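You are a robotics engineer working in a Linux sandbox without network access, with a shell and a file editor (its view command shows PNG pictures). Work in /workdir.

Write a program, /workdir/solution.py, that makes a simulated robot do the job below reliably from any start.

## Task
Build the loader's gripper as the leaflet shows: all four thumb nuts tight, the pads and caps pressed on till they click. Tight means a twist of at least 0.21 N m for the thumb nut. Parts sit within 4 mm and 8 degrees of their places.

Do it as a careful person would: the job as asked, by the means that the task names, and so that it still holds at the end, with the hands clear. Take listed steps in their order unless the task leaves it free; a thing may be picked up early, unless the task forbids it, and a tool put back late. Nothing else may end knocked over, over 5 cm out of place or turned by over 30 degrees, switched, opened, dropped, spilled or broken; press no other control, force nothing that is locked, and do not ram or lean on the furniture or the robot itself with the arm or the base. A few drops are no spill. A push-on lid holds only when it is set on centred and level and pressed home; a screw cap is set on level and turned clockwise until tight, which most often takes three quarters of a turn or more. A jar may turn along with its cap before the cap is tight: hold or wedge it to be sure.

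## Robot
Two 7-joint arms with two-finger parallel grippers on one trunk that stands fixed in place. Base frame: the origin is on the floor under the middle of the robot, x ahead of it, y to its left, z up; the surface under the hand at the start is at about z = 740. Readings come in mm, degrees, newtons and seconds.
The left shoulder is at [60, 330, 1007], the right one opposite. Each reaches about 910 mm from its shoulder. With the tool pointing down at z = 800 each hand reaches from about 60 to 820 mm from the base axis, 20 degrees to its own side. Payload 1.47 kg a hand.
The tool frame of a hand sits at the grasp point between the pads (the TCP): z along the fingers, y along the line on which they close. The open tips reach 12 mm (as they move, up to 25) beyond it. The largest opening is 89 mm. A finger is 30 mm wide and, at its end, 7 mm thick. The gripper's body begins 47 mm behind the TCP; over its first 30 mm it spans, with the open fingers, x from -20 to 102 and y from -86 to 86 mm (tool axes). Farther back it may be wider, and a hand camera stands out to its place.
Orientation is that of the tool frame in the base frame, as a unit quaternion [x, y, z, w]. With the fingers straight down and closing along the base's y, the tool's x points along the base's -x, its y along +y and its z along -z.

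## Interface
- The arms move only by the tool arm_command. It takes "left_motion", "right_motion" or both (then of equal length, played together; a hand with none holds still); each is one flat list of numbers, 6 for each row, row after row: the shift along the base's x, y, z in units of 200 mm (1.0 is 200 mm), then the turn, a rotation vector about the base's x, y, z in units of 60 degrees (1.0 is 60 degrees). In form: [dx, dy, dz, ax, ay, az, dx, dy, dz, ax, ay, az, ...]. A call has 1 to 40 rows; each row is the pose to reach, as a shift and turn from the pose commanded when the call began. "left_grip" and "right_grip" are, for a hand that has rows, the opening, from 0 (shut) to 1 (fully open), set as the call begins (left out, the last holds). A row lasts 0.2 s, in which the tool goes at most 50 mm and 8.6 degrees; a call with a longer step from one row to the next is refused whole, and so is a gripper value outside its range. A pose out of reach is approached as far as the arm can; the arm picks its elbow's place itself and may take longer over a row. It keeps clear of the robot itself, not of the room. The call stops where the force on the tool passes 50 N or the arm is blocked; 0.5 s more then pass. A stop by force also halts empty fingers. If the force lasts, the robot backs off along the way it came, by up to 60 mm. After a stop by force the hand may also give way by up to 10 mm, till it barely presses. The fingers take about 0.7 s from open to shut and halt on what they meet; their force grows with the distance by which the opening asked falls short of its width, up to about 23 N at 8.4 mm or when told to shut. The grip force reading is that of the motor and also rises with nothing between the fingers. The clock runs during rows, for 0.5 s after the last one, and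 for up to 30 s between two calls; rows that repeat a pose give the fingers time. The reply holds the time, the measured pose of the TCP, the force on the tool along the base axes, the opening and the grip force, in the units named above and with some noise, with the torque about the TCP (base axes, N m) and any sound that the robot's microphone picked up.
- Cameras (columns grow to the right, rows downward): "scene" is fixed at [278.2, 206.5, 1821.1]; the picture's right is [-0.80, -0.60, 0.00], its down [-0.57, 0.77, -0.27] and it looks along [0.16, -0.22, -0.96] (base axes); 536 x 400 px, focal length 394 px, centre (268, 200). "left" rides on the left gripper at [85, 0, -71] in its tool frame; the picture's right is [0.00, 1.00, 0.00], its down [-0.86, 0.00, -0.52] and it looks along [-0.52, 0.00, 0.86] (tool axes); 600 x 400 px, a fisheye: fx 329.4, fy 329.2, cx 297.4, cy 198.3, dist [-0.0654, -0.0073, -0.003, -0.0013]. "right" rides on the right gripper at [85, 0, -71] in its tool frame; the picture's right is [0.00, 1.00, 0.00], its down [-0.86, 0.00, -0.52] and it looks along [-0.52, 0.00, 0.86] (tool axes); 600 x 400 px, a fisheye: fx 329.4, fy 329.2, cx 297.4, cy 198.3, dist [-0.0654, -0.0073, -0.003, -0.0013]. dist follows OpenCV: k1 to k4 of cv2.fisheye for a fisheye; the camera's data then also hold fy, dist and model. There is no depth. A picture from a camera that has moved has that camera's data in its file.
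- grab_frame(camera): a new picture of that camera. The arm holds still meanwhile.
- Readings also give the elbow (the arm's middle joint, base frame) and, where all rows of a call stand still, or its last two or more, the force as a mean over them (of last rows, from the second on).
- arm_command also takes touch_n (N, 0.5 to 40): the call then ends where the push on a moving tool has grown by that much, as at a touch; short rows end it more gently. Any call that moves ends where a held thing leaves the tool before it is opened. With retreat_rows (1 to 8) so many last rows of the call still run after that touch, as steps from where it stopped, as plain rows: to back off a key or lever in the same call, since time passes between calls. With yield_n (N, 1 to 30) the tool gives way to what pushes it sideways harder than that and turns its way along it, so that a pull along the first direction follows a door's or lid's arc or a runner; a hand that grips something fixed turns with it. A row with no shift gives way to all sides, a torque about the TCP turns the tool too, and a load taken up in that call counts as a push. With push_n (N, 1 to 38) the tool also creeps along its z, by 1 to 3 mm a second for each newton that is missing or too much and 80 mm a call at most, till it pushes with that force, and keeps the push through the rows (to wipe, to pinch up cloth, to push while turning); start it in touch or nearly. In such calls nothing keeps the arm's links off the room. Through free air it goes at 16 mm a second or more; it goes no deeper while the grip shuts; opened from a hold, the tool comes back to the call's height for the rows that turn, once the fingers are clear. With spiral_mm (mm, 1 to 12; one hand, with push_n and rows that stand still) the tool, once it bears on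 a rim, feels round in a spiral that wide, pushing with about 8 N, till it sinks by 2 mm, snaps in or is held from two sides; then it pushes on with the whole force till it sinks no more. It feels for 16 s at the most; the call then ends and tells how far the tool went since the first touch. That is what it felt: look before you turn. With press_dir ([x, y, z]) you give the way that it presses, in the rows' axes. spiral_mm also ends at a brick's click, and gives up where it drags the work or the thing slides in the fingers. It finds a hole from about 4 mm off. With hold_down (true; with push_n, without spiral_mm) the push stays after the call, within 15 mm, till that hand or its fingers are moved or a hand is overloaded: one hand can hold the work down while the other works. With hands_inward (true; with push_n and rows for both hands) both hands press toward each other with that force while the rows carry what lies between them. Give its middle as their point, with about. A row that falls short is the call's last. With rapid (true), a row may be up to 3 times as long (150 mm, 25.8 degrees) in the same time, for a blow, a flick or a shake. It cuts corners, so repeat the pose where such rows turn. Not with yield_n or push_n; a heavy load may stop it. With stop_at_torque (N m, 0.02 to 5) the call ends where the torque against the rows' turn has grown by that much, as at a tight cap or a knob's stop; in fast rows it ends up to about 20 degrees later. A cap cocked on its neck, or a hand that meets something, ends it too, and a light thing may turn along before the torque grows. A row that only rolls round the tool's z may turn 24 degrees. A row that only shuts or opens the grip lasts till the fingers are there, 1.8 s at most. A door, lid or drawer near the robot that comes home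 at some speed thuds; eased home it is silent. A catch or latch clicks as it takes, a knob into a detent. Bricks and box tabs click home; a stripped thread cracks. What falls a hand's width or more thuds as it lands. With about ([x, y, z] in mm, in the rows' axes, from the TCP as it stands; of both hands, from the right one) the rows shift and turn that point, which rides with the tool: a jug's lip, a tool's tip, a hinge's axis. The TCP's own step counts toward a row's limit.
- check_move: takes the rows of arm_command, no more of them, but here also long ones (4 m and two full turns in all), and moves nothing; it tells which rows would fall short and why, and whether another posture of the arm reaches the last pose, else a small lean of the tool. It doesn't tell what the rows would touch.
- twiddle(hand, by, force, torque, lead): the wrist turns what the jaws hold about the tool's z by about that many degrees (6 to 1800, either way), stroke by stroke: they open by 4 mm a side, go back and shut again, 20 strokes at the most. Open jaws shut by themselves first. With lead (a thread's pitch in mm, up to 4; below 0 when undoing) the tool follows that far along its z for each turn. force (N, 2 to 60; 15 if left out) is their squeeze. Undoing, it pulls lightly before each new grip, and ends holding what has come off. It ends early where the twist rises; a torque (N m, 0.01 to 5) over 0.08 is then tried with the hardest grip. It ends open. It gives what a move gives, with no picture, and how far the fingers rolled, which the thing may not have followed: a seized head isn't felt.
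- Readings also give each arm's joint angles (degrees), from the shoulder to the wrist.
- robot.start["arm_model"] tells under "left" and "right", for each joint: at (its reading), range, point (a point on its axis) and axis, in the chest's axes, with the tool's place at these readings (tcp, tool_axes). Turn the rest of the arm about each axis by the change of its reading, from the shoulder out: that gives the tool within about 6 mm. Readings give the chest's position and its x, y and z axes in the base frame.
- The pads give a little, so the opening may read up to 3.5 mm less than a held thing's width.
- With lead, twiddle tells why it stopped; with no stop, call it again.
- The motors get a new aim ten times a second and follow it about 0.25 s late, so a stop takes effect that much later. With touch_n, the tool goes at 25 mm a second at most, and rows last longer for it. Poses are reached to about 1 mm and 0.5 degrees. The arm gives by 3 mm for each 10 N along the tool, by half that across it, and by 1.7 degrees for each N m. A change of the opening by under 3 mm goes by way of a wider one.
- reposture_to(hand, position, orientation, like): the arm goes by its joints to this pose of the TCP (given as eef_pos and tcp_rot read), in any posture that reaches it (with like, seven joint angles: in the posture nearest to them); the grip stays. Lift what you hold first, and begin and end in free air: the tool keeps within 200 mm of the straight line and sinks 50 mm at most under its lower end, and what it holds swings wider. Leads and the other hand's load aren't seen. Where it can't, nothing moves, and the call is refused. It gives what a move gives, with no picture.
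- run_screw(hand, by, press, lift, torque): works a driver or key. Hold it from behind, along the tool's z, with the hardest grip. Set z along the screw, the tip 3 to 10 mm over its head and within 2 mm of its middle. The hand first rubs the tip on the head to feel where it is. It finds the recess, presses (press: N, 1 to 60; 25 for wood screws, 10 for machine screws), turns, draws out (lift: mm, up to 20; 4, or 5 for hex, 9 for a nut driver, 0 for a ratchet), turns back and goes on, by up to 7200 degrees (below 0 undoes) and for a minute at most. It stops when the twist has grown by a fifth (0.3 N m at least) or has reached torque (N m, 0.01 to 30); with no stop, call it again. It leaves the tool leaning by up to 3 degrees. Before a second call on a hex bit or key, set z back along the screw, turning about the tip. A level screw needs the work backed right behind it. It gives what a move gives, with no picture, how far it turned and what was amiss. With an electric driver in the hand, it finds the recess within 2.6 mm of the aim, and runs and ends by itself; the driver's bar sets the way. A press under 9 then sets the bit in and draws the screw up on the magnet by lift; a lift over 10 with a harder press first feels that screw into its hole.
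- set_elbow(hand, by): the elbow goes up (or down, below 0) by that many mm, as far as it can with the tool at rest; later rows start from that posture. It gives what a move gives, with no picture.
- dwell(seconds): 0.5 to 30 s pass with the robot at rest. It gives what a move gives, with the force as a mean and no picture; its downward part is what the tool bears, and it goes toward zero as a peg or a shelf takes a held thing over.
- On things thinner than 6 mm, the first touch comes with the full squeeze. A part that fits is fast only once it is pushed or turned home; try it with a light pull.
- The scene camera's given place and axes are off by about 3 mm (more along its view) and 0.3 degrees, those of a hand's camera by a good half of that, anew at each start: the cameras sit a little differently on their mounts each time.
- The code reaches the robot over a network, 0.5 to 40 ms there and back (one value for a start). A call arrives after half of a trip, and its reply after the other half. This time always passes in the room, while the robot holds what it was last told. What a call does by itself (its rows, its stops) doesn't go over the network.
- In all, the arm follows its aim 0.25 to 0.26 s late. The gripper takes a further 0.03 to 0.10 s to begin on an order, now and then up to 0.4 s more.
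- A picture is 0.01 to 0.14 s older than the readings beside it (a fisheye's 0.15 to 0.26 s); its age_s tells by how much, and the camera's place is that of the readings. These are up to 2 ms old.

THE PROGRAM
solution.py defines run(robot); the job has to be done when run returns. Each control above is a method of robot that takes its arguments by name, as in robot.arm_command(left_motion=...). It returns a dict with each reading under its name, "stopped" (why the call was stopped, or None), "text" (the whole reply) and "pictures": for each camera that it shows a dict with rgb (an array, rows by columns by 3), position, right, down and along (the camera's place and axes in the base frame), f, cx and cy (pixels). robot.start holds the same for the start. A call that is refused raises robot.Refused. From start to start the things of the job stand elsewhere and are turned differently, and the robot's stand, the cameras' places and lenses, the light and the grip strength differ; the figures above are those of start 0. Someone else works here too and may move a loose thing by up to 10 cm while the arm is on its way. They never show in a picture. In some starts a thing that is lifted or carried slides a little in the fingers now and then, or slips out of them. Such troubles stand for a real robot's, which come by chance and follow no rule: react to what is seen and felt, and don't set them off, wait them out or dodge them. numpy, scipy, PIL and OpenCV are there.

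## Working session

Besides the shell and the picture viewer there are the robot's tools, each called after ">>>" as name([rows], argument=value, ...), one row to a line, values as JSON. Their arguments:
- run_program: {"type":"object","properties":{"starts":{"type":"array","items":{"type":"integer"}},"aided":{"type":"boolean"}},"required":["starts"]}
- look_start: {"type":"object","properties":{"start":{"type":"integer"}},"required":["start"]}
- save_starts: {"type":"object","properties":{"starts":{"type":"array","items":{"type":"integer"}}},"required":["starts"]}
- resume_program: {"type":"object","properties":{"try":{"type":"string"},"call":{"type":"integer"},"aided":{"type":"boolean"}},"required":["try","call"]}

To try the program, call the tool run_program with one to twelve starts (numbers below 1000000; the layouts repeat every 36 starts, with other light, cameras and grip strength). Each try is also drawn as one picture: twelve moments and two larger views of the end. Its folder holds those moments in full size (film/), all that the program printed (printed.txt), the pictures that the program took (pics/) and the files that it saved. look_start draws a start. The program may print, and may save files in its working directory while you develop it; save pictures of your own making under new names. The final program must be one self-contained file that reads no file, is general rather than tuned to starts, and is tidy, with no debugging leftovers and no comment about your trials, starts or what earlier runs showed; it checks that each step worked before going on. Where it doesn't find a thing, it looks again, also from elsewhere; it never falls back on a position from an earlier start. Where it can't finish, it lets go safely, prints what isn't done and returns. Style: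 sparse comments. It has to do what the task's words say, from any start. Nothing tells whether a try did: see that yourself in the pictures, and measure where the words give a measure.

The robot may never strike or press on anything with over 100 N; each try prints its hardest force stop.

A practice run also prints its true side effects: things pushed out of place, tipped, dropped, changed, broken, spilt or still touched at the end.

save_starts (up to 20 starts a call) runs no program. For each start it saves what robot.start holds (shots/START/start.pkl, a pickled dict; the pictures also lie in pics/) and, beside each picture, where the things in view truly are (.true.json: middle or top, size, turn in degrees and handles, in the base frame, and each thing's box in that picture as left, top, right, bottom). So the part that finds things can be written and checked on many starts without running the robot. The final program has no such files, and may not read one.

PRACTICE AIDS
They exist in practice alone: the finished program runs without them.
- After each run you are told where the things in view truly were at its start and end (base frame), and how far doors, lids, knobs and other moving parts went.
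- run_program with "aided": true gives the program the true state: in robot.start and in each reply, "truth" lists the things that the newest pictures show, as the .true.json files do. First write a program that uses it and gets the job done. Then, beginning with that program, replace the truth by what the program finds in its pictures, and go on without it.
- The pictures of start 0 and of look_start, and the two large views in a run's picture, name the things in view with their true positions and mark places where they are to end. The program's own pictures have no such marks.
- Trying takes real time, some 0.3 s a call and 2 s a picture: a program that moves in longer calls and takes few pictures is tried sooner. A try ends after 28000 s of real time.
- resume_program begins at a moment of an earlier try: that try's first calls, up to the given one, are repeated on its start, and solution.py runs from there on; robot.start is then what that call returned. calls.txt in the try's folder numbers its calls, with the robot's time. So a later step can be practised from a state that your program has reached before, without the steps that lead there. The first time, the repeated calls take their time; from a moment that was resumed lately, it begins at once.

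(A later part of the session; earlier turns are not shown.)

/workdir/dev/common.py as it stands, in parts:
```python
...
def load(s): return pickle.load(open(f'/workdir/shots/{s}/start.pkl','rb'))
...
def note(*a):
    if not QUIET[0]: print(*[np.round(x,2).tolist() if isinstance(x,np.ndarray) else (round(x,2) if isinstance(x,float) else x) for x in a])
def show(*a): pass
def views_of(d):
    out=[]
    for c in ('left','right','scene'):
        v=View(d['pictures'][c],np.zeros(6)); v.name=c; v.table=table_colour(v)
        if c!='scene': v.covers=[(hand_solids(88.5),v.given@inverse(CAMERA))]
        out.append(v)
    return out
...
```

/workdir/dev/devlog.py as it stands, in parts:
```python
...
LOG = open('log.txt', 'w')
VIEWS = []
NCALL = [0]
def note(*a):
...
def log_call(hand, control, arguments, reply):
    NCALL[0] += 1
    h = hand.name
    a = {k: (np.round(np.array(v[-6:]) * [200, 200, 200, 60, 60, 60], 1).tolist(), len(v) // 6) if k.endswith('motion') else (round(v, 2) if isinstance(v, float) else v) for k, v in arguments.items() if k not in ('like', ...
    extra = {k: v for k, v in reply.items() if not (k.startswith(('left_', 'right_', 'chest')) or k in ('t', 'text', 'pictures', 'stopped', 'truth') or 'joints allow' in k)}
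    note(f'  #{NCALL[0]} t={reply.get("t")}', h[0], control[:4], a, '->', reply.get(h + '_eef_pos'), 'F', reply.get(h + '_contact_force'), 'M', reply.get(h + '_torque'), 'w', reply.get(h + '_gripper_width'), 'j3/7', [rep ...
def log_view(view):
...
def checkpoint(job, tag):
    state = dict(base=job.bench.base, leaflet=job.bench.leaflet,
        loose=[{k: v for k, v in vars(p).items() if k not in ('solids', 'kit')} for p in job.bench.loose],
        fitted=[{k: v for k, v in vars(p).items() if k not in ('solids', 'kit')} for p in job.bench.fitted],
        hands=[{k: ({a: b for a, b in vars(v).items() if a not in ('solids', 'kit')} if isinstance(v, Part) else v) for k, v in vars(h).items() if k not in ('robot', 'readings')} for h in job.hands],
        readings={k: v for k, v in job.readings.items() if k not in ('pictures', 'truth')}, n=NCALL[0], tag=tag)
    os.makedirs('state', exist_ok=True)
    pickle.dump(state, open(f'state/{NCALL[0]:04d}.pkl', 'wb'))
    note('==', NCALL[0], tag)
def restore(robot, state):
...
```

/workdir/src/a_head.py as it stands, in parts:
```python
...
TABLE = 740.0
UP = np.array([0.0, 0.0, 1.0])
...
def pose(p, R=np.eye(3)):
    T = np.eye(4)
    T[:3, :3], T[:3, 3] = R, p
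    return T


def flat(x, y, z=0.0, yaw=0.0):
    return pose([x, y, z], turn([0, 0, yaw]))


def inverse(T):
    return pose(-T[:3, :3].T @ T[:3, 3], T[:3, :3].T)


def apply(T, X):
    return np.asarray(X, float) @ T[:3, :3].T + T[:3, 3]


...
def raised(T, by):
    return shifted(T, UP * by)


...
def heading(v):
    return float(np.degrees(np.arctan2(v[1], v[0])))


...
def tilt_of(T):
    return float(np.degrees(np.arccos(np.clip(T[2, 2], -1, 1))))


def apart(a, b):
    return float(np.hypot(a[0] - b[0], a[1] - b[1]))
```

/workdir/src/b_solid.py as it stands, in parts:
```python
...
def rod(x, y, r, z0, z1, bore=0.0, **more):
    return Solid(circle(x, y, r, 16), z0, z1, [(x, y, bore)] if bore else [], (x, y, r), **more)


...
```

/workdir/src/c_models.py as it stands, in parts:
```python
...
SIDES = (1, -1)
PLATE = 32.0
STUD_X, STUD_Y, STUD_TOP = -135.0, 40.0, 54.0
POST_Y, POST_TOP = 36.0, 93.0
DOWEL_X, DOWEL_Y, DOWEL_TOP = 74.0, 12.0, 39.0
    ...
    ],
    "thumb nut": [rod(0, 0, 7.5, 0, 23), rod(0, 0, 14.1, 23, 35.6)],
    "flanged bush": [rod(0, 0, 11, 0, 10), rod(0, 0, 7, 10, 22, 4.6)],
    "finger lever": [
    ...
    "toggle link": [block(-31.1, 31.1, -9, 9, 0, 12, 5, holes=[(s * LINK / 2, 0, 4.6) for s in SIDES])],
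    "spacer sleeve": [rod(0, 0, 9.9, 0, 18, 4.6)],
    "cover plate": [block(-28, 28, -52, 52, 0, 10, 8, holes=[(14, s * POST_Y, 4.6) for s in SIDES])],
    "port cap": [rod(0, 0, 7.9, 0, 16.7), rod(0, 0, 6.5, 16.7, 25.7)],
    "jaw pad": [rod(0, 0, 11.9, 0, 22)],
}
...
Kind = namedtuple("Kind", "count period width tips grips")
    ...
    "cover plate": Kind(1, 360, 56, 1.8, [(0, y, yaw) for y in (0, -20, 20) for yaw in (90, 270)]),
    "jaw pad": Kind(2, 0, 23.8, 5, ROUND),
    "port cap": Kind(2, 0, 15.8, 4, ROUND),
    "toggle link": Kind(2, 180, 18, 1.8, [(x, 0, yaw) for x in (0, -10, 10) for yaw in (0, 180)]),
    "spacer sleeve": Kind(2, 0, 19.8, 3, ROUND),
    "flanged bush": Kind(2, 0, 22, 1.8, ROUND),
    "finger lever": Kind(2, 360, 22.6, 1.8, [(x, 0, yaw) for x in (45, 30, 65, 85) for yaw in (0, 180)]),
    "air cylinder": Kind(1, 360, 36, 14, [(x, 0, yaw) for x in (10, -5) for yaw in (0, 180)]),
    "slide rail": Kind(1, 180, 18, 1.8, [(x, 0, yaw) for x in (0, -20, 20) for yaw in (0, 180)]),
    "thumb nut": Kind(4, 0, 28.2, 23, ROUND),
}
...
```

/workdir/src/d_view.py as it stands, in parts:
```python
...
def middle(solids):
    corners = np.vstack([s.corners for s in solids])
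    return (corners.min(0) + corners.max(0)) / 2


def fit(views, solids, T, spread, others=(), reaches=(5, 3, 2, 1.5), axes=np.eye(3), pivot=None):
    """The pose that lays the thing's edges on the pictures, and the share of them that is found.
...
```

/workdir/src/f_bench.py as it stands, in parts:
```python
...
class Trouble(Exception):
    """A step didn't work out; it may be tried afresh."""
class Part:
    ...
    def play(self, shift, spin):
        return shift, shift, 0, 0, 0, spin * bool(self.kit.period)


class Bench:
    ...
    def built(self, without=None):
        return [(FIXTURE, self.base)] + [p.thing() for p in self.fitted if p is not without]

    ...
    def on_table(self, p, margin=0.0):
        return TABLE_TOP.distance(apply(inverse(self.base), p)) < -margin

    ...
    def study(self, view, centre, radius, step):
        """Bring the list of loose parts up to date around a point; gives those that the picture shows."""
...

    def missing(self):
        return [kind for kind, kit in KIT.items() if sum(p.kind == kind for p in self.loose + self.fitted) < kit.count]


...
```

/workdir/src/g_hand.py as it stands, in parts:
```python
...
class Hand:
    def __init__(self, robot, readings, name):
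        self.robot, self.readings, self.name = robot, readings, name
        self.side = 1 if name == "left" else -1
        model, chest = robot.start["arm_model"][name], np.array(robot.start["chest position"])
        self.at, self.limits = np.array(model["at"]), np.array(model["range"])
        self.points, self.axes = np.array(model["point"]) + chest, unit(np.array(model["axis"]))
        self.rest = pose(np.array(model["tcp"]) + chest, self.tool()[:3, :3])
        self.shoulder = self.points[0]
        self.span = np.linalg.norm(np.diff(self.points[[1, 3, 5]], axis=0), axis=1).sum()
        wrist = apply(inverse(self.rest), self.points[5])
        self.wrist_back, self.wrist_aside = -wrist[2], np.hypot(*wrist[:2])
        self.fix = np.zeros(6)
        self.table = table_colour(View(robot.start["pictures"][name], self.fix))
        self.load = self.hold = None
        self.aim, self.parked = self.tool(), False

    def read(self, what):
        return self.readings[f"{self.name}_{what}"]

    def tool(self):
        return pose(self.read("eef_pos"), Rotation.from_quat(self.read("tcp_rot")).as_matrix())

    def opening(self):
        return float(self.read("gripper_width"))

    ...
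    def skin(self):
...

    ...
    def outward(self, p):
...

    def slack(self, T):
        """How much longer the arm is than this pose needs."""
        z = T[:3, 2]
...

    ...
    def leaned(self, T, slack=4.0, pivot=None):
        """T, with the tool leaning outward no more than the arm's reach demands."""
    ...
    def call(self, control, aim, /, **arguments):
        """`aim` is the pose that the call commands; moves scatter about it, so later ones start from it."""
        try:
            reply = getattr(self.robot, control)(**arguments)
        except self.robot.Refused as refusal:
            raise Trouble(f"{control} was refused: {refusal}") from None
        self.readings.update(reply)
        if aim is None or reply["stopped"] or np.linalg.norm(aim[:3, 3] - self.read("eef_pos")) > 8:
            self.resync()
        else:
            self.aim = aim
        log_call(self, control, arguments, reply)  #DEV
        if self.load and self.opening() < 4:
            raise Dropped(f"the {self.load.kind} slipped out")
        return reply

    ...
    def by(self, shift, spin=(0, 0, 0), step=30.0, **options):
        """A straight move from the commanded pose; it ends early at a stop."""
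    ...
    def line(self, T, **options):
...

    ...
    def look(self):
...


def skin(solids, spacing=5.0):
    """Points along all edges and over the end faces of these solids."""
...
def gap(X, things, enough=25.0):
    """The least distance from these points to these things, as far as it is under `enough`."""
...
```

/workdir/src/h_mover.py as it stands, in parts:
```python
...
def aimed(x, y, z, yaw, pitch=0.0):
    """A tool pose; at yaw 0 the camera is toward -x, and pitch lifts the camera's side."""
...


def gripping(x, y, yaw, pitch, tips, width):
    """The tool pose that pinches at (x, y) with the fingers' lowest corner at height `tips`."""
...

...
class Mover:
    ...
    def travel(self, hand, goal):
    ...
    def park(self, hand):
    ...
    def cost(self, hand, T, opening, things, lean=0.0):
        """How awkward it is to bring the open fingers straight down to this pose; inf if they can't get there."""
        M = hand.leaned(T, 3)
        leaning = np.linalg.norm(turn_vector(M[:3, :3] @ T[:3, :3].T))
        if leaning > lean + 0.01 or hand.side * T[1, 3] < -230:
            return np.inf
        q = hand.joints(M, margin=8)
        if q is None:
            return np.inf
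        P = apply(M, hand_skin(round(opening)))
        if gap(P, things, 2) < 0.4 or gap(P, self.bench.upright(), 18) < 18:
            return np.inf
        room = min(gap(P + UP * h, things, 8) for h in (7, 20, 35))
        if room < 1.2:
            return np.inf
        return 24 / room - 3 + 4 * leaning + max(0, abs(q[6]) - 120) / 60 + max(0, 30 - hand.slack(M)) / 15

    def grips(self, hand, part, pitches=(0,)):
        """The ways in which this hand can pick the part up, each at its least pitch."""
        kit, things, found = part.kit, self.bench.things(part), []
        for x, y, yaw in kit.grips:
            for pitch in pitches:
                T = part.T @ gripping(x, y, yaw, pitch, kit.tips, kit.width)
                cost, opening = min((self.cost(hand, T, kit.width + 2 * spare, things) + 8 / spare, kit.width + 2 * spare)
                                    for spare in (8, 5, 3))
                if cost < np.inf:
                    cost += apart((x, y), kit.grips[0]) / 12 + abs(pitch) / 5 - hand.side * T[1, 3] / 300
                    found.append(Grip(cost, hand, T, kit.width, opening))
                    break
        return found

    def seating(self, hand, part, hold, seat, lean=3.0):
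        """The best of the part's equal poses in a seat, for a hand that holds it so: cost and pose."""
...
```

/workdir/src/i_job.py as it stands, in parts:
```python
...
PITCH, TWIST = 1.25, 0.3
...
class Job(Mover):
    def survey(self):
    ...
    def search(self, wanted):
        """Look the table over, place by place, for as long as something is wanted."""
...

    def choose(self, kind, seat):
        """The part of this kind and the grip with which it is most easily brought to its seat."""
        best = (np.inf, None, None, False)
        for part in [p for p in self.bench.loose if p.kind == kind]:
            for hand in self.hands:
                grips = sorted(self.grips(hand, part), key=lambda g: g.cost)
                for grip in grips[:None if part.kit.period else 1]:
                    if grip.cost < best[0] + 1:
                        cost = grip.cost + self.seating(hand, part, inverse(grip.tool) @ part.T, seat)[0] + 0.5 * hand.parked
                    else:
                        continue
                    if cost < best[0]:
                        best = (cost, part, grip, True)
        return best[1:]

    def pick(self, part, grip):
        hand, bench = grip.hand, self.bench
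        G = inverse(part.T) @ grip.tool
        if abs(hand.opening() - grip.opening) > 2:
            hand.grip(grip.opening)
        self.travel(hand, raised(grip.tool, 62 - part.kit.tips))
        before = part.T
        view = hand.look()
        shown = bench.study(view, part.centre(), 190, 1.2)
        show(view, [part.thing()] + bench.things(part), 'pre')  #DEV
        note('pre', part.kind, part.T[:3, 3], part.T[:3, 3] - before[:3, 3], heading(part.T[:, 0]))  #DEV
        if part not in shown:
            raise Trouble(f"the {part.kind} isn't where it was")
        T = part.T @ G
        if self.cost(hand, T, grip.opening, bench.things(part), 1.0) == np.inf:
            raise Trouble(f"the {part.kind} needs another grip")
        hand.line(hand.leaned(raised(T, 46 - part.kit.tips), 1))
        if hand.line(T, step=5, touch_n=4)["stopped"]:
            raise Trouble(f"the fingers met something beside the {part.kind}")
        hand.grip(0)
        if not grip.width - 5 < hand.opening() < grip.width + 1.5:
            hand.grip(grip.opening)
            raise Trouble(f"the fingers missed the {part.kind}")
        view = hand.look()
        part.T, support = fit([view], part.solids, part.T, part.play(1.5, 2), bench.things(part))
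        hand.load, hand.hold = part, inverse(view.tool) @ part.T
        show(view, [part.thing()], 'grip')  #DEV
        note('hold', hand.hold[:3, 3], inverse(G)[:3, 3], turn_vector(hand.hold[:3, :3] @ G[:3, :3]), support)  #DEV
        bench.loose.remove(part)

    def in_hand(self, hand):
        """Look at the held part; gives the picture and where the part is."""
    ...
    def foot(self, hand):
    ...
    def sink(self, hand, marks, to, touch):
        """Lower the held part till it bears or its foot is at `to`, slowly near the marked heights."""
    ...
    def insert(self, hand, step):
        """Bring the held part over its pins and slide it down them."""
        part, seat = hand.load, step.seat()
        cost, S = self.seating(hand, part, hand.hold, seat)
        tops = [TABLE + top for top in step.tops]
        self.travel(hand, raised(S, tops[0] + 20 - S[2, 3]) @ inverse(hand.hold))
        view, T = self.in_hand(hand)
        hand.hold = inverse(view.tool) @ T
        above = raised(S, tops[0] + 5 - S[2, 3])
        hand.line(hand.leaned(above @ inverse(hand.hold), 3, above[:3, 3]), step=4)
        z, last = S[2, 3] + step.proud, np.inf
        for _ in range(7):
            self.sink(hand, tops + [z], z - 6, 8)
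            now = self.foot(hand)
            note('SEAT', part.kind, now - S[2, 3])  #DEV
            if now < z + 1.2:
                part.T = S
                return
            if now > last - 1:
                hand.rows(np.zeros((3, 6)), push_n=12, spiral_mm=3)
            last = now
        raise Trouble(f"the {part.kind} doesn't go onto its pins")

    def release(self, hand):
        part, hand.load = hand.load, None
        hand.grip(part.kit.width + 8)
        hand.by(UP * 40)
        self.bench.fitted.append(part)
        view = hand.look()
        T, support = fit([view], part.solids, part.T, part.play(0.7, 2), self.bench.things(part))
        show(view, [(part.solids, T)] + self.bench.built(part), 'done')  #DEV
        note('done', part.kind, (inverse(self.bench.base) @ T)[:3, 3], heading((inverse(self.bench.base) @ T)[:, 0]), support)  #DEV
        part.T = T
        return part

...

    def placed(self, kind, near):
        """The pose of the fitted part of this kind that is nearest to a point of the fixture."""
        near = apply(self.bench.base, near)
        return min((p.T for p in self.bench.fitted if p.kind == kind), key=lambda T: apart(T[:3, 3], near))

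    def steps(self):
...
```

```bash
cd /workdir && python3 - <<'E'
p='/workdir/src/c_models.py'; s=open(p).read()
s=s.replace('[rod(0, 0, 7.5, 0, 23), rod(0, 0, 14.1, 23, 35.6)]','[rod(0, 0, 7.5, 0, 22.8), rod(0, 0, 14, 22.8, 35.4)]')
s=s.replace('[rod(0, 0, 11, 0, 10), rod(0, 0, 7, 10, 22, 4.6)]','[rod(0, 0, 10.55, 0, 10.1), rod(0, 0, 6.8, 10.1, 22, 4.6)]')
s=s.replace('[rod(0, 0, 9.9, 0, 18, 4.6)]','[rod(0, 0, 9.45, 0, 18, 4.9)]')
s=s.replace('[rod(0, 0, 7.9, 0, 16.7), rod(0, 0, 6.5, 16.7, 25.7)]','[rod(0, 0, 7.85, 0, 16.7), rod(0, 0, 6.5, 16.7, 25.1)]')
s=s.replace('[rod(0, 0, 11.9, 0, 22)]','[rod(0, 0, 11.45, 0, 22)]')
s=s.replace('Kind(2, 360, 22.6,','Kind(2, 360, 23.5,').replace('Kind(4, 0, 28.2,','Kind(4, 0, 28,').replace('Kind(2, 0, 15.8,','Kind(2, 0, 16,').replace('Kind(2, 0, 19.8,','Kind(2, 0, 20,').replace('Kind(2, 0, 23.8,','Kind(2, 0, 24,')
open(p,'w').write(s)

p='/workdir/src/g_hand.py'; s=open(p).read()
s=s.replace('''        if self.load and self.opening() < 4:
''','''        self.snapped |= "snap" in str(reply.get("heard"))
        if self.load and self.opening() < self.width - 5:
''')
s=s.replace("self.load = self.hold = None\n","self.load = self.hold = self.width = None\n        self.snapped = False\n")
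open(p,'w').write(s)

p='/workdir/src/h_mover.py'; s=open(p).read()
s=s.replace('''        if gap(P, things, 2) < 0.4 or gap''','''        if P[:, 2].min() < TABLE + 0.5 or gap(P, things, 2) < 0.4 or gap''')
s=s.replace('''    def grips(self, hand, part, pitches=(0,)):''','''    def grips(self, hand, part, pitches=(0,)):''')
s+='''
    def finishers(self, part, seat):
        """The hands and grips, in the part's frame, with which it can be put into its seat, and their costs."""
        kit, ways = part.kit, []
        for hand in self.hands:
            for x, y, yaw in kit.grips if kit.period else kit.grips[:1]:
                G = gripping(x, y, yaw, 0, kit.tips, kit.width)
                cost = self.seating(hand, part, inverse(G), seat)[0]
                if cost < np.inf:
                    ways += [(cost, hand, G)] if kit.period else [(cost, hand, flat(0, 0, 0, g[2]) @ G) for g in kit.grips]
        return ways

    def clearing(self, hand, part, hold, finishers=()):
        """A free place on the table where this hand can stand the part, and from which a finisher can take it."""
        bench, things = self.bench, self.bench.things(part)
        outline = skin(part.solids, 10) - middle(part.solids) * [1, 1, 0]
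        size = np.hypot(*outline[:, :2].T).max()
        spots = []
        for X in range(-440, 441, 40):
            for Y in range(-220, 141, 30):
                p = apply(bench.base, [X, Y, 4])
                room = gap(np.array([p, p + 26 * UP]), things, size + 60) - size
                reach = min([hand.slack(aimed(*p, 0)), max([h.slack(aimed(*p, 0)) for _, h, _ in finishers], default=99)])
                if room > 15 - 0.7 * size and reach > 0:
                    spots.append((apart(p, hand.aim[:3, 3]) / 150 + abs(X) / 300 - room / 10 - min(reach, 60) / 30, X, Y))
        for _, X, Y in sorted(spots)[:40]:
            options = []
            for yaw in range(0, 360, 30):
                S = bench.base @ flat(X, Y, 0, yaw) @ pose(-middle(part.solids) * [1, 1, 0])
                P = apply(S, skin(part.solids, 10))
                if gap(P, things, 20) >= 20 and bench.on_table(P, 20).all():
                    options.append((self.cost(hand, S @ inverse(hold), part.kit.width + 12, things), S))
            for cost, S in sorted(options, key=lambda o: o[0]):
                if cost < 6 and (not finishers or any(self.cost(h, S @ G, part.kit.width + 16, things) < 4 for _, h, G in finishers)):
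                    return S
        raise Trouble(f"there is no free place for the {part.kind}")
'''
open(p,'w').write(s)

p='/workdir/src/i_job.py'; s=open(p).read()
a=s.index('    def choose('); b=s.index('    def pick(')
s=s[:a]+'''    def choose(self, kind, seat):
        """A part of this kind and a grip: one that takes it to its seat if there is any, else one that brings it nearer."""
        parts = [p for p in self.bench.loose if p.kind == kind]
        if not parts:
            raise Trouble(f"no {kind} is in sight")
        finishers, options = self.finishers(parts[0], seat), []
        for part in parts:
            for hand in self.hands:
                for grip in self.grips(hand, part):
                    G = inverse(part.T) @ grip.tool
                    cost = min((c for c, h, M in finishers if h is hand and np.allclose(M, G, atol=0.1)), default=30)
                    options.append((grip.cost + cost + 0.5 * hand.parked, part, grip, cost < 30))
        if not options:
            options = [(grip.cost, part, grip, False) for part in parts for hand in self.hands
                       for grip in self.grips(hand, part, range(5, 46, 5))]
        if not options:
            raise Trouble(f"the {kind} can't be gripped where it lies")
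        _, part, grip, direct = min(options, key=lambda option: option[0])
        note('choose', kind, part.T[:3, 3], grip.hand.name, direct, grip.cost, grip.opening, 'tilt', 180 - tilt_of(grip.tool))  #DEV
        return part, grip, None if direct else finishers

'''+s[b:]
s=s.replace('''        hand.load, hand.hold = part, inverse(view.tool) @ part.T
''','''        hand.load, hand.hold, hand.width = part, inverse(view.tool) @ part.T, hand.opening()
        note('gripped', part.kind, part.T[:3, 3], heading(part.T[:, 0]), view.tool[:2, 0])  #DEV
''')
s=s.replace('''        part, seat = hand.load, step.seat()
        cost, S = self.seating(hand, part, hand.hold, seat)
''','''        part, bench = hand.load, self.bench
        cost, S = self.seating(hand, part, hand.hold, step.seat())
        twist = inverse(step.seat()) @ S
''')
s=s.replace('''        hand.hold = inverse(view.tool) @ T
        above =''','''        hand.hold = inverse(view.tool) @ T
        if step.kind in ("toggle link", "jaw pad"):
            bench.refit_levers(view, [(part.solids, T)])
            S = step.seat() @ twist
        hand.snapped = False
        above =''')
a=s.index('    def release('); b=s.index('    def placed(')
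s=s[:a]+'''    def let_go(self, hand, spare=4):
        part, hand.load = hand.load, None
        if hand.opening() < hand.width + spare:
            hand.grip(hand.width + 2 * spare)
        hand.line(hand.leaned(raised(hand.aim, 40)), step=15)
        return part

    def set_down(self, hand, finishers=()):
        part = hand.load
        S = self.clearing(hand, part, hand.hold, finishers)
        note('clearing', S[:3, 3], heading(S[:, 0]))  #DEV
        self.travel(hand, raised(S, 55) @ inverse(hand.hold))
        view, T = self.in_hand(hand)
        hand.hold = inverse(view.tool) @ T
        hand.line(raised(S, 12) @ inverse(hand.hold), step=8)
        self.sink(hand, [TABLE], TABLE - 5, 2.5)
        note('SET', self.foot(hand) - TABLE)  #DEV
        part.T, part.seen_from = S, np.inf
        self.bench.loose.append(self.let_go(hand, 6))

    def tighten(self, hand):
        part, hand.load = hand.load, None
        for _ in range(5):
            reply = hand.call("twiddle", None, hand=hand.name, by=1200, lead=PITCH, torque=TWIST)
            if reply["stopped"]:
                break
        hand.load = part

    def press(self, hand):
        z = hand.load.T[2, 3]
        for force in (12, 18, 25):
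            if not hand.snapped:
                hand.by(-UP * (self.foot(hand) - z + 0.3 * force - 1), step=0.7, touch_n=force)
                note('PRESS', self.foot(hand) - z, hand.snapped)  #DEV

    def verify(self, hand, part):
        view = hand.look()
        T, support = fit([view], part.solids, part.T, part.play(0.7, 2), self.bench.things(part))
        show(view, [(part.solids, T)] + self.bench.built(part), 'done')  #DEV
        note('done', part.kind, (inverse(self.bench.base) @ T)[:3, 3], heading((inverse(self.bench.base) @ T)[:, 0]), support)  #DEV
        part.T = T
        self.bench.fitted.append(part)

    def attempt(self, step):
        """One go at a step; False if the part was only brought nearer."""
        part, grip, finishers = self.choose(step.kind, step.seat())
        hand = grip.hand
        self.pick(part, grip)
        if finishers is not None:
            self.set_down(hand, finishers)
            return False
        self.insert(hand, step)
        if step.kind == "thumb nut":
            self.tighten(hand)
        if step.kind in ("port cap", "jaw pad"):
            self.press(hand)
            hand.by(UP * (part.T[2, 3] - self.foot(hand)))
        self.verify(hand, self.let_go(hand))
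        return True

    def mount(self, step):
        for _ in range(8):
            try:
                for hand in self.hands:
                    if hand.load:
                        self.set_down(hand)
                self.search(lambda: not any(p.kind == step.kind for p in self.bench.loose))
                if self.attempt(step):
                    return
            except Dropped as trouble:
                note('DROPPED', trouble)  #DEV
                hand = next(h for h in self.hands if h.load)
                hand.load, p = None, hand.aim[:3, 3]
                hand.grip(80)
                for yaw in (-60, 60):
                    self.travel(hand, aimed(p[0], p[1], 900, yaw + 180 + heading(hand.outward(p))))
                    view = hand.look()
                    self.bench.study(view, p, 300, 1.5)
                    show(view, self.bench.things(), 'drop')  #DEV
            except Trouble as trouble:
                note('TROUBLE', trouble)  #DEV
        raise Trouble(f"the {step.kind} isn't fitted")

'''+s[b:]
open(p,'w').write(s)

p='/workdir/src/f_bench.py'; s=open(p).read()
s=s.replace('''    def missing(self):''','''    def refit_levers(self, view, held=()):
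        for lever in [p for p in self.fitted if p.kind == "finger lever"]:
            T, support = fit([view], lever.solids, lever.T, (0.2, 0.2, 0, 0, 0, 3), self.built(lever) + list(held),
                             (12, 7, 4, 2, 1.5), pivot=lever.T[:3, 3])
            note('lever', (inverse(self.base) @ T)[:2, 3], heading((inverse(self.base) @ T)[:, 0]), support)  #DEV
            if support > 0.5:
                lever.T = T

    def missing(self):''')
open(p,'w').write(s)
p='/workdir/dev/devlog.py'; s=open(p).read()
s=s.replace("or 'joints allow' in k)","or 'joints allow' in k or k.startswith('stopped'))")
s=s.replace("note('==', NCALL[0], tag)","note('==', NCALL[0], tag); note('real', time.time() - T0, time.process_time())")
s=s.replace("VIEWS = []","VIEWS = []\nT0 = time.time()")
s=s.replace("(reply.get('stopped') or '').split(';')[0]","(reply.get('stopped') or '').replace('the force on the tool changed by as much as was asked', 'TOUCH')[:200]")
open(p,'w').write(s)
E
cat > dev/x1.py <<'E'


def go(job):
    try:
        for step in job.steps()[len(job.bench.fitted):]:
            checkpoint(job, step.kind)
            job.mount(step)
    except Trouble as trouble:
        print('not done:', trouble)
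    checkpoint(job, 'end')
    for h in job.hands:
        if not h.parked: job.park(h)

def run(robot):
    job = Job(robot)
    job.survey()
    go(job)
E
cd dev; cat > t.py <<'E'
from common import *
import time as tm
class R:
    def __init__(s,d): s.start=d
def seats(F):
    return [("slide rail",F@flat(DOWEL_X,0,PLATE,90)),("air cylinder",F@flat(STUD_X,0,PLATE))]+[x for s in SIDES for x in [("thumb nut",F@flat(STUD_X,s*STUD_Y,44))]]+[("flanged bush",F@flat(0,s*POST_Y,PLATE)) for s in SIDES]+[("finger lever",F@flat(0,s*POST_Y,42,-s*4.95)) for s in SIDES]+[("toggle link",F@flat(-50,s*25.9,54,s*35.5)) for s in SIDES]+[("spacer sleeve",F@flat(0,s*POST_Y,54)) for s in SIDES]+[("cover plate",F@flat(-14,0,72))]+[("thumb nut",F@flat(0,s*POST_Y,82)) for s in SIDES]+[("port cap",F@flat(-135+s*22,0,64)) for s in SIDES]+[("jaw pad",F@flat(149.4,s*23,54)) for s in SIDES]
for s in map(int,sys.argv[1:]):
    d=load(s); J=Job(R(d)); f=f'/tmp/bench{s}.pkl'
    if not os.path.exists(f):
        V=views_of(d); B=Bench(V)
        for v in V: B.study(v,B.base[:3,3],600,2.0)
        pickle.dump((B.base,B.leaflet,[(p.kind,p.T) for p in B.loose]),open(f,'wb'))
    B=J.bench=Bench.__new__(Bench); B.base,B.leaflet,L=pickle.load(open(f,'rb')); B.loose=[Part(*x) for x in L]; B.fitted=[]
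    out=[]; t0=tm.time()
    for k,S in seats(B.base):
        p=None
        try:
            for i in range(3):
                p,g,fin=J.choose(k,S)
                if fin is None: break
                T=J.clearing(g.hand,p,inverse(g.tool)@p.T,fin); out.append(f'{k}:{g.hand.name[0]}{180-tilt_of(g.tool):.0f}deg {p.T[:2,3].round()}->{T[:2,3].round()}'); p.T=T
            c=J.seating(g.hand,p,inverse(g.tool)@p.T,S)[0]
            if g.cost>6 or c>6: out.append(f'{k} cost {g.cost:.0f}/{c:.0f}')
        except Trouble as t: out.append(str(t).upper())
        if p is None: p=next((q for q in B.loose if q.kind==k),None)
        if p: B.loose.remove(p)
        B.fitted.append(Part(k,S))
    print(s,B.base[:2,3].round(),f'{tm.time()-t0:.0f}s',out,flush=True)
E
cp t.py plantest.py; timeout 570 python3 t.py 1 2 3 4 5 6 7 8 9 > /tmp/a.txt 2>&1 & timeout 570 python3 t.py 14 18 19 10 11 12 13 15 16 17 > /tmp/b.txt 2>&1; wait; cat /tmp/a.txt /tmp/b.txt
```

```text
1 [573. -27.] 92s ["THE JAW PAD CAN'T BE GRIPPED WHERE IT LIES"]
2 [622. -27.] 135s ['toggle link:r10deg [757. -73.]->[ 402. -147.]', 'thumb nut:r15deg [ 820. -257.]->[ 402. -147.]', 'port cap:l10deg [763.  49.]->[402. 133.]']
3 [526.  26.] 101s ["THE AIR CYLINDER CAN'T BE GRIPPED WHERE IT LIES", 'toggle link cost 6/0']
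14 [677. -27.] 118s ['thumb nut cost -0/8', 'flanged bush:l10deg [800. 210.]->[457.  94.]', 'toggle link cost 0/14', 'spacer sleeve:r5deg [ 779. -220.]->[ 456. -226.]', "THE COVER PLATE CAN'T BE GRIPPED WHERE IT LIES", 'thumb nut cost -0/10']
18 [675. -26.] 151s ['thumb nut:r0deg [ 746. -475.]->[515. -64.]', 'thumb nut cost 0/10', 'flanged bush:l0deg [766. 219.]->[457. 176.]', 'flanged bush:l30deg [825.  30.]->[457. 176.]', 'toggle link cost 1/14', 'toggle link:r10deg [ 784. -171.]->[ 453. -184.]', 'cover plate:r10deg [ 803. -365.]->[ 483. -184.]', 'thumb nut cost 1/8', 'thumb nut:r25deg [803. -14.]->[ 453. -184.]']
19 [626.  23.] 81s ['toggle link cost 14/0', "THE COVER PLATE CAN'T BE GRIPPED WHERE IT LIES", "THE JAW PAD CAN'T BE GRIPPED WHERE IT LIES"]
10 [574. -26.] 70s []
```

```bash
cd /workdir && ls && wc -l src/*.py dev/*.py && cat dev/build.sh
```

```text
dev
pics
runs
shots
solution.py
src
start0
v
   67 src/a_head.py
   85 src/b_solid.py
   82 src/c_models.py
  155 src/d_view.py
  139 src/e_find.py
  135 src/f_bench.py
  184 src/g_hand.py
  152 src/h_mover.py
  263 src/i_job.py
   26 dev/base0.py
   43 dev/cam.py
   59 dev/common.py
   50 dev/devlog.py
   20 dev/e1.py
   35 dev/e2.py
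   31 dev/e3.py
   52 dev/fitdims.py
   39 dev/fitround.py
   27 dev/kin.py
    8 dev/list.py
   28 dev/plantest.py
    9 dev/sheet.py
   28 dev/t.py
    7 dev/t2.py
   17 dev/x1.py
   32 dev/x2.py
    7 dev/x3.py
 1780 total
#!/bin/bash
# build.sh final | dev [extra.py]
cd /workdir
if [ "$1" = final ]; then cat src/*.py | grep -v '#DEV' > solution.py; else cat src/*.py dev/devlog.py $2 > solution.py; fi
python3 -c "import ast;ast.parse(open('solution.py').read())" && wc -l solution.py
```

```bash
cd /workdir && cat src/a_head.py src/b_solid.py src/c_models.py
```

```text
import time
from collections import namedtuple
from functools import lru_cache

import cv2
import numpy as np
from scipy.spatial.transform import Rotation

TABLE = 740.0
UP = np.array([0.0, 0.0, 1.0])
DOWN = np.diag([-1.0, 1.0, -1.0])


# ---------------------------------------------------------------- poses

def turn(vector):
    return cv2.Rodrigues(np.radians(np.asarray(vector, float)))[0]


def turn_vector(R):
    return Rotation.from_matrix(R).as_rotvec(degrees=True)


def pose(p, R=np.eye(3)):
    T = np.eye(4)
    T[:3, :3], T[:3, 3] = R, p
    return T


def flat(x, y, z=0.0, yaw=0.0):
    return pose([x, y, z], turn([0, 0, yaw]))


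def inverse(T):
    return pose(-T[:3, :3].T @ T[:3, 3], T[:3, :3].T)


def apply(T, X):
    return np.asarray(X, float) @ T[:3, :3].T + T[:3, 3]


def shifted(T, by):
    return pose(T[:3, 3] + by, T[:3, :3])


def raised(T, by):
    return shifted(T, UP * by)


def unit(v):
    return v / (np.linalg.norm(v, axis=-1, keepdims=True) + 1e-12)


def heading(v):
    return float(np.degrees(np.arctan2(v[1], v[0])))


def wrap(angle, period=360.0):
    return (angle + period / 2) % period - period / 2


def tilt_of(T):
    return float(np.degrees(np.arccos(np.clip(T[2, 2], -1, 1))))


def apart(a, b):
    return float(np.hypot(a[0] - b[0], a[1] - b[1]))


# ---------------------------------------------------------------- shapes

def circle(x, y, r, n):
    a = np.arange(n) * 2 * np.pi / n
    return np.c_[x + r * np.cos(a), y + r * np.sin(a)]


class Solid:
    """A convex prism along z of its own frame, with the edges that a camera can see of it."""

    def __init__(self, outline, z0, z1, holes=(), disc=None, frame=np.eye(4), foot=True):
        self.outline, self.z0, self.z1 = np.array(outline, float), z0, z1
        self.holes, self.disc, self.frame = holes, disc, frame
        side = np.roll(self.outline, -1, axis=0) - self.outline
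        self.sides = unit(np.c_[side[:, 1], -side[:, 0]])
        self.normals = np.vstack([np.c_[self.sides, np.zeros(len(side))], UP, -UP])
        self.offsets = np.r_[(self.sides * self.outline).sum(1), z1, -z0]
        corners = [np.c_[self.outline, np.full(len(side), z)] for z in (z0, z1)]
        self.corners = apply(frame, np.vstack(corners))
        rims = [self.ring(*h) for h in holes]
        if disc:
            rim = self.ring(*disc)
        else:
            rim = np.vstack([self.line(a, d) for a, d in zip(self.outline, side)])
        loops = [(r, z) for r in rims for z in (z0, z1)] + [(rim, z1)] + [(rim, z0)] * foot
        self.points = np.vstack([np.c_[r[:, :2], np.full(len(r), z)] for r, z in loops])
        self.tangents = np.vstack([np.c_[r[:, 2:], np.zeros(len(r))] for r, z in loops])

    @staticmethod
    def ring(x, y, r):
        c = circle(0, 0, 1, int(12 + 2.01 * r))
        return np.c_[c * r + [x, y], -c[:, 1], c[:, 0]]

    @staticmethod
    def line(a, d):
        length = np.linalg.norm(d)
        n = int(1.37 + length / (2.5 + length / 80))
        return np.c_[a + np.outer((np.arange(n) + 0.5) / n, d), np.tile(d / length, (n, 1))]

    def edges(self, eye):
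        eye = apply(inverse(self.frame), eye)
        if self.disc:
            x, y, r = self.disc
            half = np.arccos(min(1.0, r / max(apart(eye, (x, y)), 1e-6)))
            a = np.arctan2(eye[1] - y, eye[0] - x) + np.array([half, -half])
            grazing = np.c_[x + r * np.cos(a), y + r * np.sin(a)]
        else:
            front = ((eye[:2] - self.outline) * self.sides).sum(1) > 0
            grazing = self.outline[front != np.roll(front, 1)]
        n = int(1.37 + (self.z1 - self.z0) / 2.5)
        z = self.z0 + (np.arange(n) + 0.5) / n * (self.z1 - self.z0)
        walls = np.c_[np.repeat(grazing, n, axis=0), np.tile(z, len(grazing))]
        tangents = np.vstack([self.tangents, np.tile(UP, (len(walls), 1))])
        return apply(self.frame, np.vstack([self.points, walls])), tangents @ self.frame[:3, :3].T

    def hides(self, X, eye, grow):
        back = inverse(self.frame)
        X, eye = apply(back, X), apply(back, eye)
        room = self.offsets + grow - X @ self.normals.T
        rate = (eye - X) @ self.normals.T + 1e-9
        t = room / rate
        enter = np.where(rate < 0, t, 0).max(1)
        return np.maximum(enter, 0) < np.where(rate > 0, t, 1).min(1)

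    def distance(self, X):
        return (apply(inverse(self.frame), X) @ self.normals.T - self.offsets).max(-1)


def rod(x, y, r, z0, z1, bore=0.0, **more):
    return Solid(circle(x, y, r, 16), z0, z1, [(x, y, bore)] if bore else [], (x, y, r), **more)


def block(x0, x1, y0, y1, z0, z1, cut=0.0, **more):
    if cut:
        outline = [(x0 + cut, y0), (x1 - cut, y0), (x1, y0 + cut), (x1, y1 - cut),
                   (x1 - cut, y1), (x0 + cut, y1), (x0, y1 - cut), (x0, y0 + cut)]
    else:
        outline = [(x0, y0), (x1, y0), (x1, y1), (x0, y1)]
    return Solid(outline, z0, z1, **more)


def along_x(z):
    return pose([0, 0, z], turn([0, 90, 0]))


# ---------------------------------------------------------------- the kit (mm, each in its own frame, foot at z = 0)

SIDES = (1, -1)
PLATE = 32.0
STUD_X, STUD_Y, STUD_TOP = -135.0, 40.0, 54.0
POST_Y, POST_TOP = 36.0, 93.0
DOWEL_X, DOWEL_Y, DOWEL_TOP = 74.0, 12.0, 39.0
LINK = 44.4

FIXTURE = [
    block(-195, 185, -70, 70, 0, 7),
    block(-179, 87, -55, 55, 22, PLATE),
    block(140, 162, -39.5, 39.5, 7, 40.5),
    rod(0, 0, 33, -192, -180, frame=along_x(43)),
    *(rod(0, s * POST_Y, 4, PLATE, POST_TOP) for s in SIDES),
    *(rod(STUD_X, s * STUD_Y, 4, PLATE, STUD_TOP) for s in SIDES),
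    *(rod(DOWEL_X, s * DOWEL_Y, 2.8, PLATE, DOWEL_TOP) for s in SIDES),
]

SHAPES = {
    "slide rail": [block(-45, 45, -9, 9, 0, 10, 3, holes=[(s * DOWEL_Y, 0, 3.6) for s in SIDES])],
    "air cylinder": [
        block(-33.7, 33.7, -17.6, 17.6, 0, 31.8),
        block(-13, 13, -52, 52, 0, 12, 5, holes=[(0, s * STUD_Y, 4.6) for s in SIDES]),
        rod(0, 0, 5, 34, 58, frame=along_x(16)),
        block(58, 75.6, -21.8, 21.8, 6, 22.3),
        *(rod(s * 22, 0, 3.9, 32, 41.2) for s in SIDES),
        *(rod(67, s * 13, 4, 22, 37.5) for s in SIDES),
    ],
    "thumb nut": [rod(0, 0, 7.5, 0, 22.8), rod(0, 0, 14, 22.8, 35.4)],
    "flanged bush": [rod(0, 0, 10.55, 0, 10.1), rod(0, 0, 6.8, 10.1, 22, 4.6)],
    "finger lever": [
        Solid([(-43, -6), (-37, -12), (20, -12), (156.5, -8.8), (162, -3.3), (162, 3.3), (156.5, 8.8),
               (20, 12), (-37, 12), (-43, 6)], 0, 12, [(0, 0, 7.6)]),
        rod(-32, 0, 4, 12, 29.4),
        rod(150, 0, 4, 12, 23.5),
    ],
    "toggle link": [block(-31.1, 31.1, -9, 9, 0, 12, 5, holes=[(s * LINK / 2, 0, 4.6) for s in SIDES])],
    "spacer sleeve": [rod(0, 0, 9.45, 0, 18, 4.9)],
    "cover plate": [block(-28, 28, -52, 52, 0, 10, 8, holes=[(14, s * POST_Y, 4.6) for s in SIDES])],
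    "port cap": [rod(0, 0, 7.85, 0, 16.7), rod(0, 0, 6.5, 16.7, 25.1)],
    "jaw pad": [rod(0, 0, 11.45, 0, 22)],
}

# count, turn that maps it onto itself (0: round), width between the jaws, finger tips above its foot, grips (x, y, yaw)
Kind = namedtuple("Kind", "count period width tips grips")
ROUND = [(0, 0, yaw) for yaw in range(0, 360, 15)]
KIT = {
    "cover plate": Kind(1, 360, 56, 1.8, [(0, y, yaw) for y in (0, -20, 20) for yaw in (90, 270)]),
    "jaw pad": Kind(2, 0, 24, 5, ROUND),
    "port cap": Kind(2, 0, 16, 4, ROUND),
    "toggle link": Kind(2, 180, 18, 1.8, [(x, 0, yaw) for x in (0, -10, 10) for yaw in (0, 180)]),
    "spacer sleeve": Kind(2, 0, 20, 3, ROUND),
    "flanged bush": Kind(2, 0, 22, 1.8, ROUND),
    "finger lever": Kind(2, 360, 23.5, 1.8, [(x, 0, yaw) for x in (45, 30, 65, 85) for yaw in (0, 180)]),
    "air cylinder": Kind(1, 360, 36, 14, [(x, 0, yaw) for x in (10, -5) for yaw in (0, 180)]),
    "slide rail": Kind(1, 180, 18, 1.8, [(x, 0, yaw) for x in (0, -20, 20) for yaw in (0, 180)]),
    "thumb nut": Kind(4, 0, 28, 23, ROUND),
}

LEAFLET = [Solid([(0, 0), (200, 0), (152, 253)], -215, 215, frame=pose([0, 0, 0], turn([90, 0, 0])))]
WALLS = [block(-900, -560, -900, 900, -100, 900), block(575, 900, -900, 900, -100, 900)]
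TABLE_TOP = block(-565, 545, -260, 460, -900, 900)


def tip_reach(opening):
    return float(np.sqrt(55.0 ** 2 - ((opening - 18) / 2) ** 2)) - 29.7


def hand_solids(opening):
    tip, half = tip_reach(opening), opening / 2
    solids = [block(-20, 20, -half - 42, half + 42, -77, -47), block(-42, 42, -52, 52, -200, -77)]
    for depth0, depth1, wide, thick in ((0, 19, 15, 7.5), (19, 37, 15, 12), (37, 50, 17, 22), (50, 75, 19, 36)):
        for y0, y1 in ((half, half + thick), (-half - thick, -half)):
            solids.append(block(-wide, wide, y0, y1, tip - depth1, tip - depth0))
    return solids


CAMERA_BODY = block(20, 104, -24, 24, -130, -48)
CAMERA = pose([85, 0, -71.2], turn([0, 0, 90]) @ turn([-31.14, 0, 0]))
```

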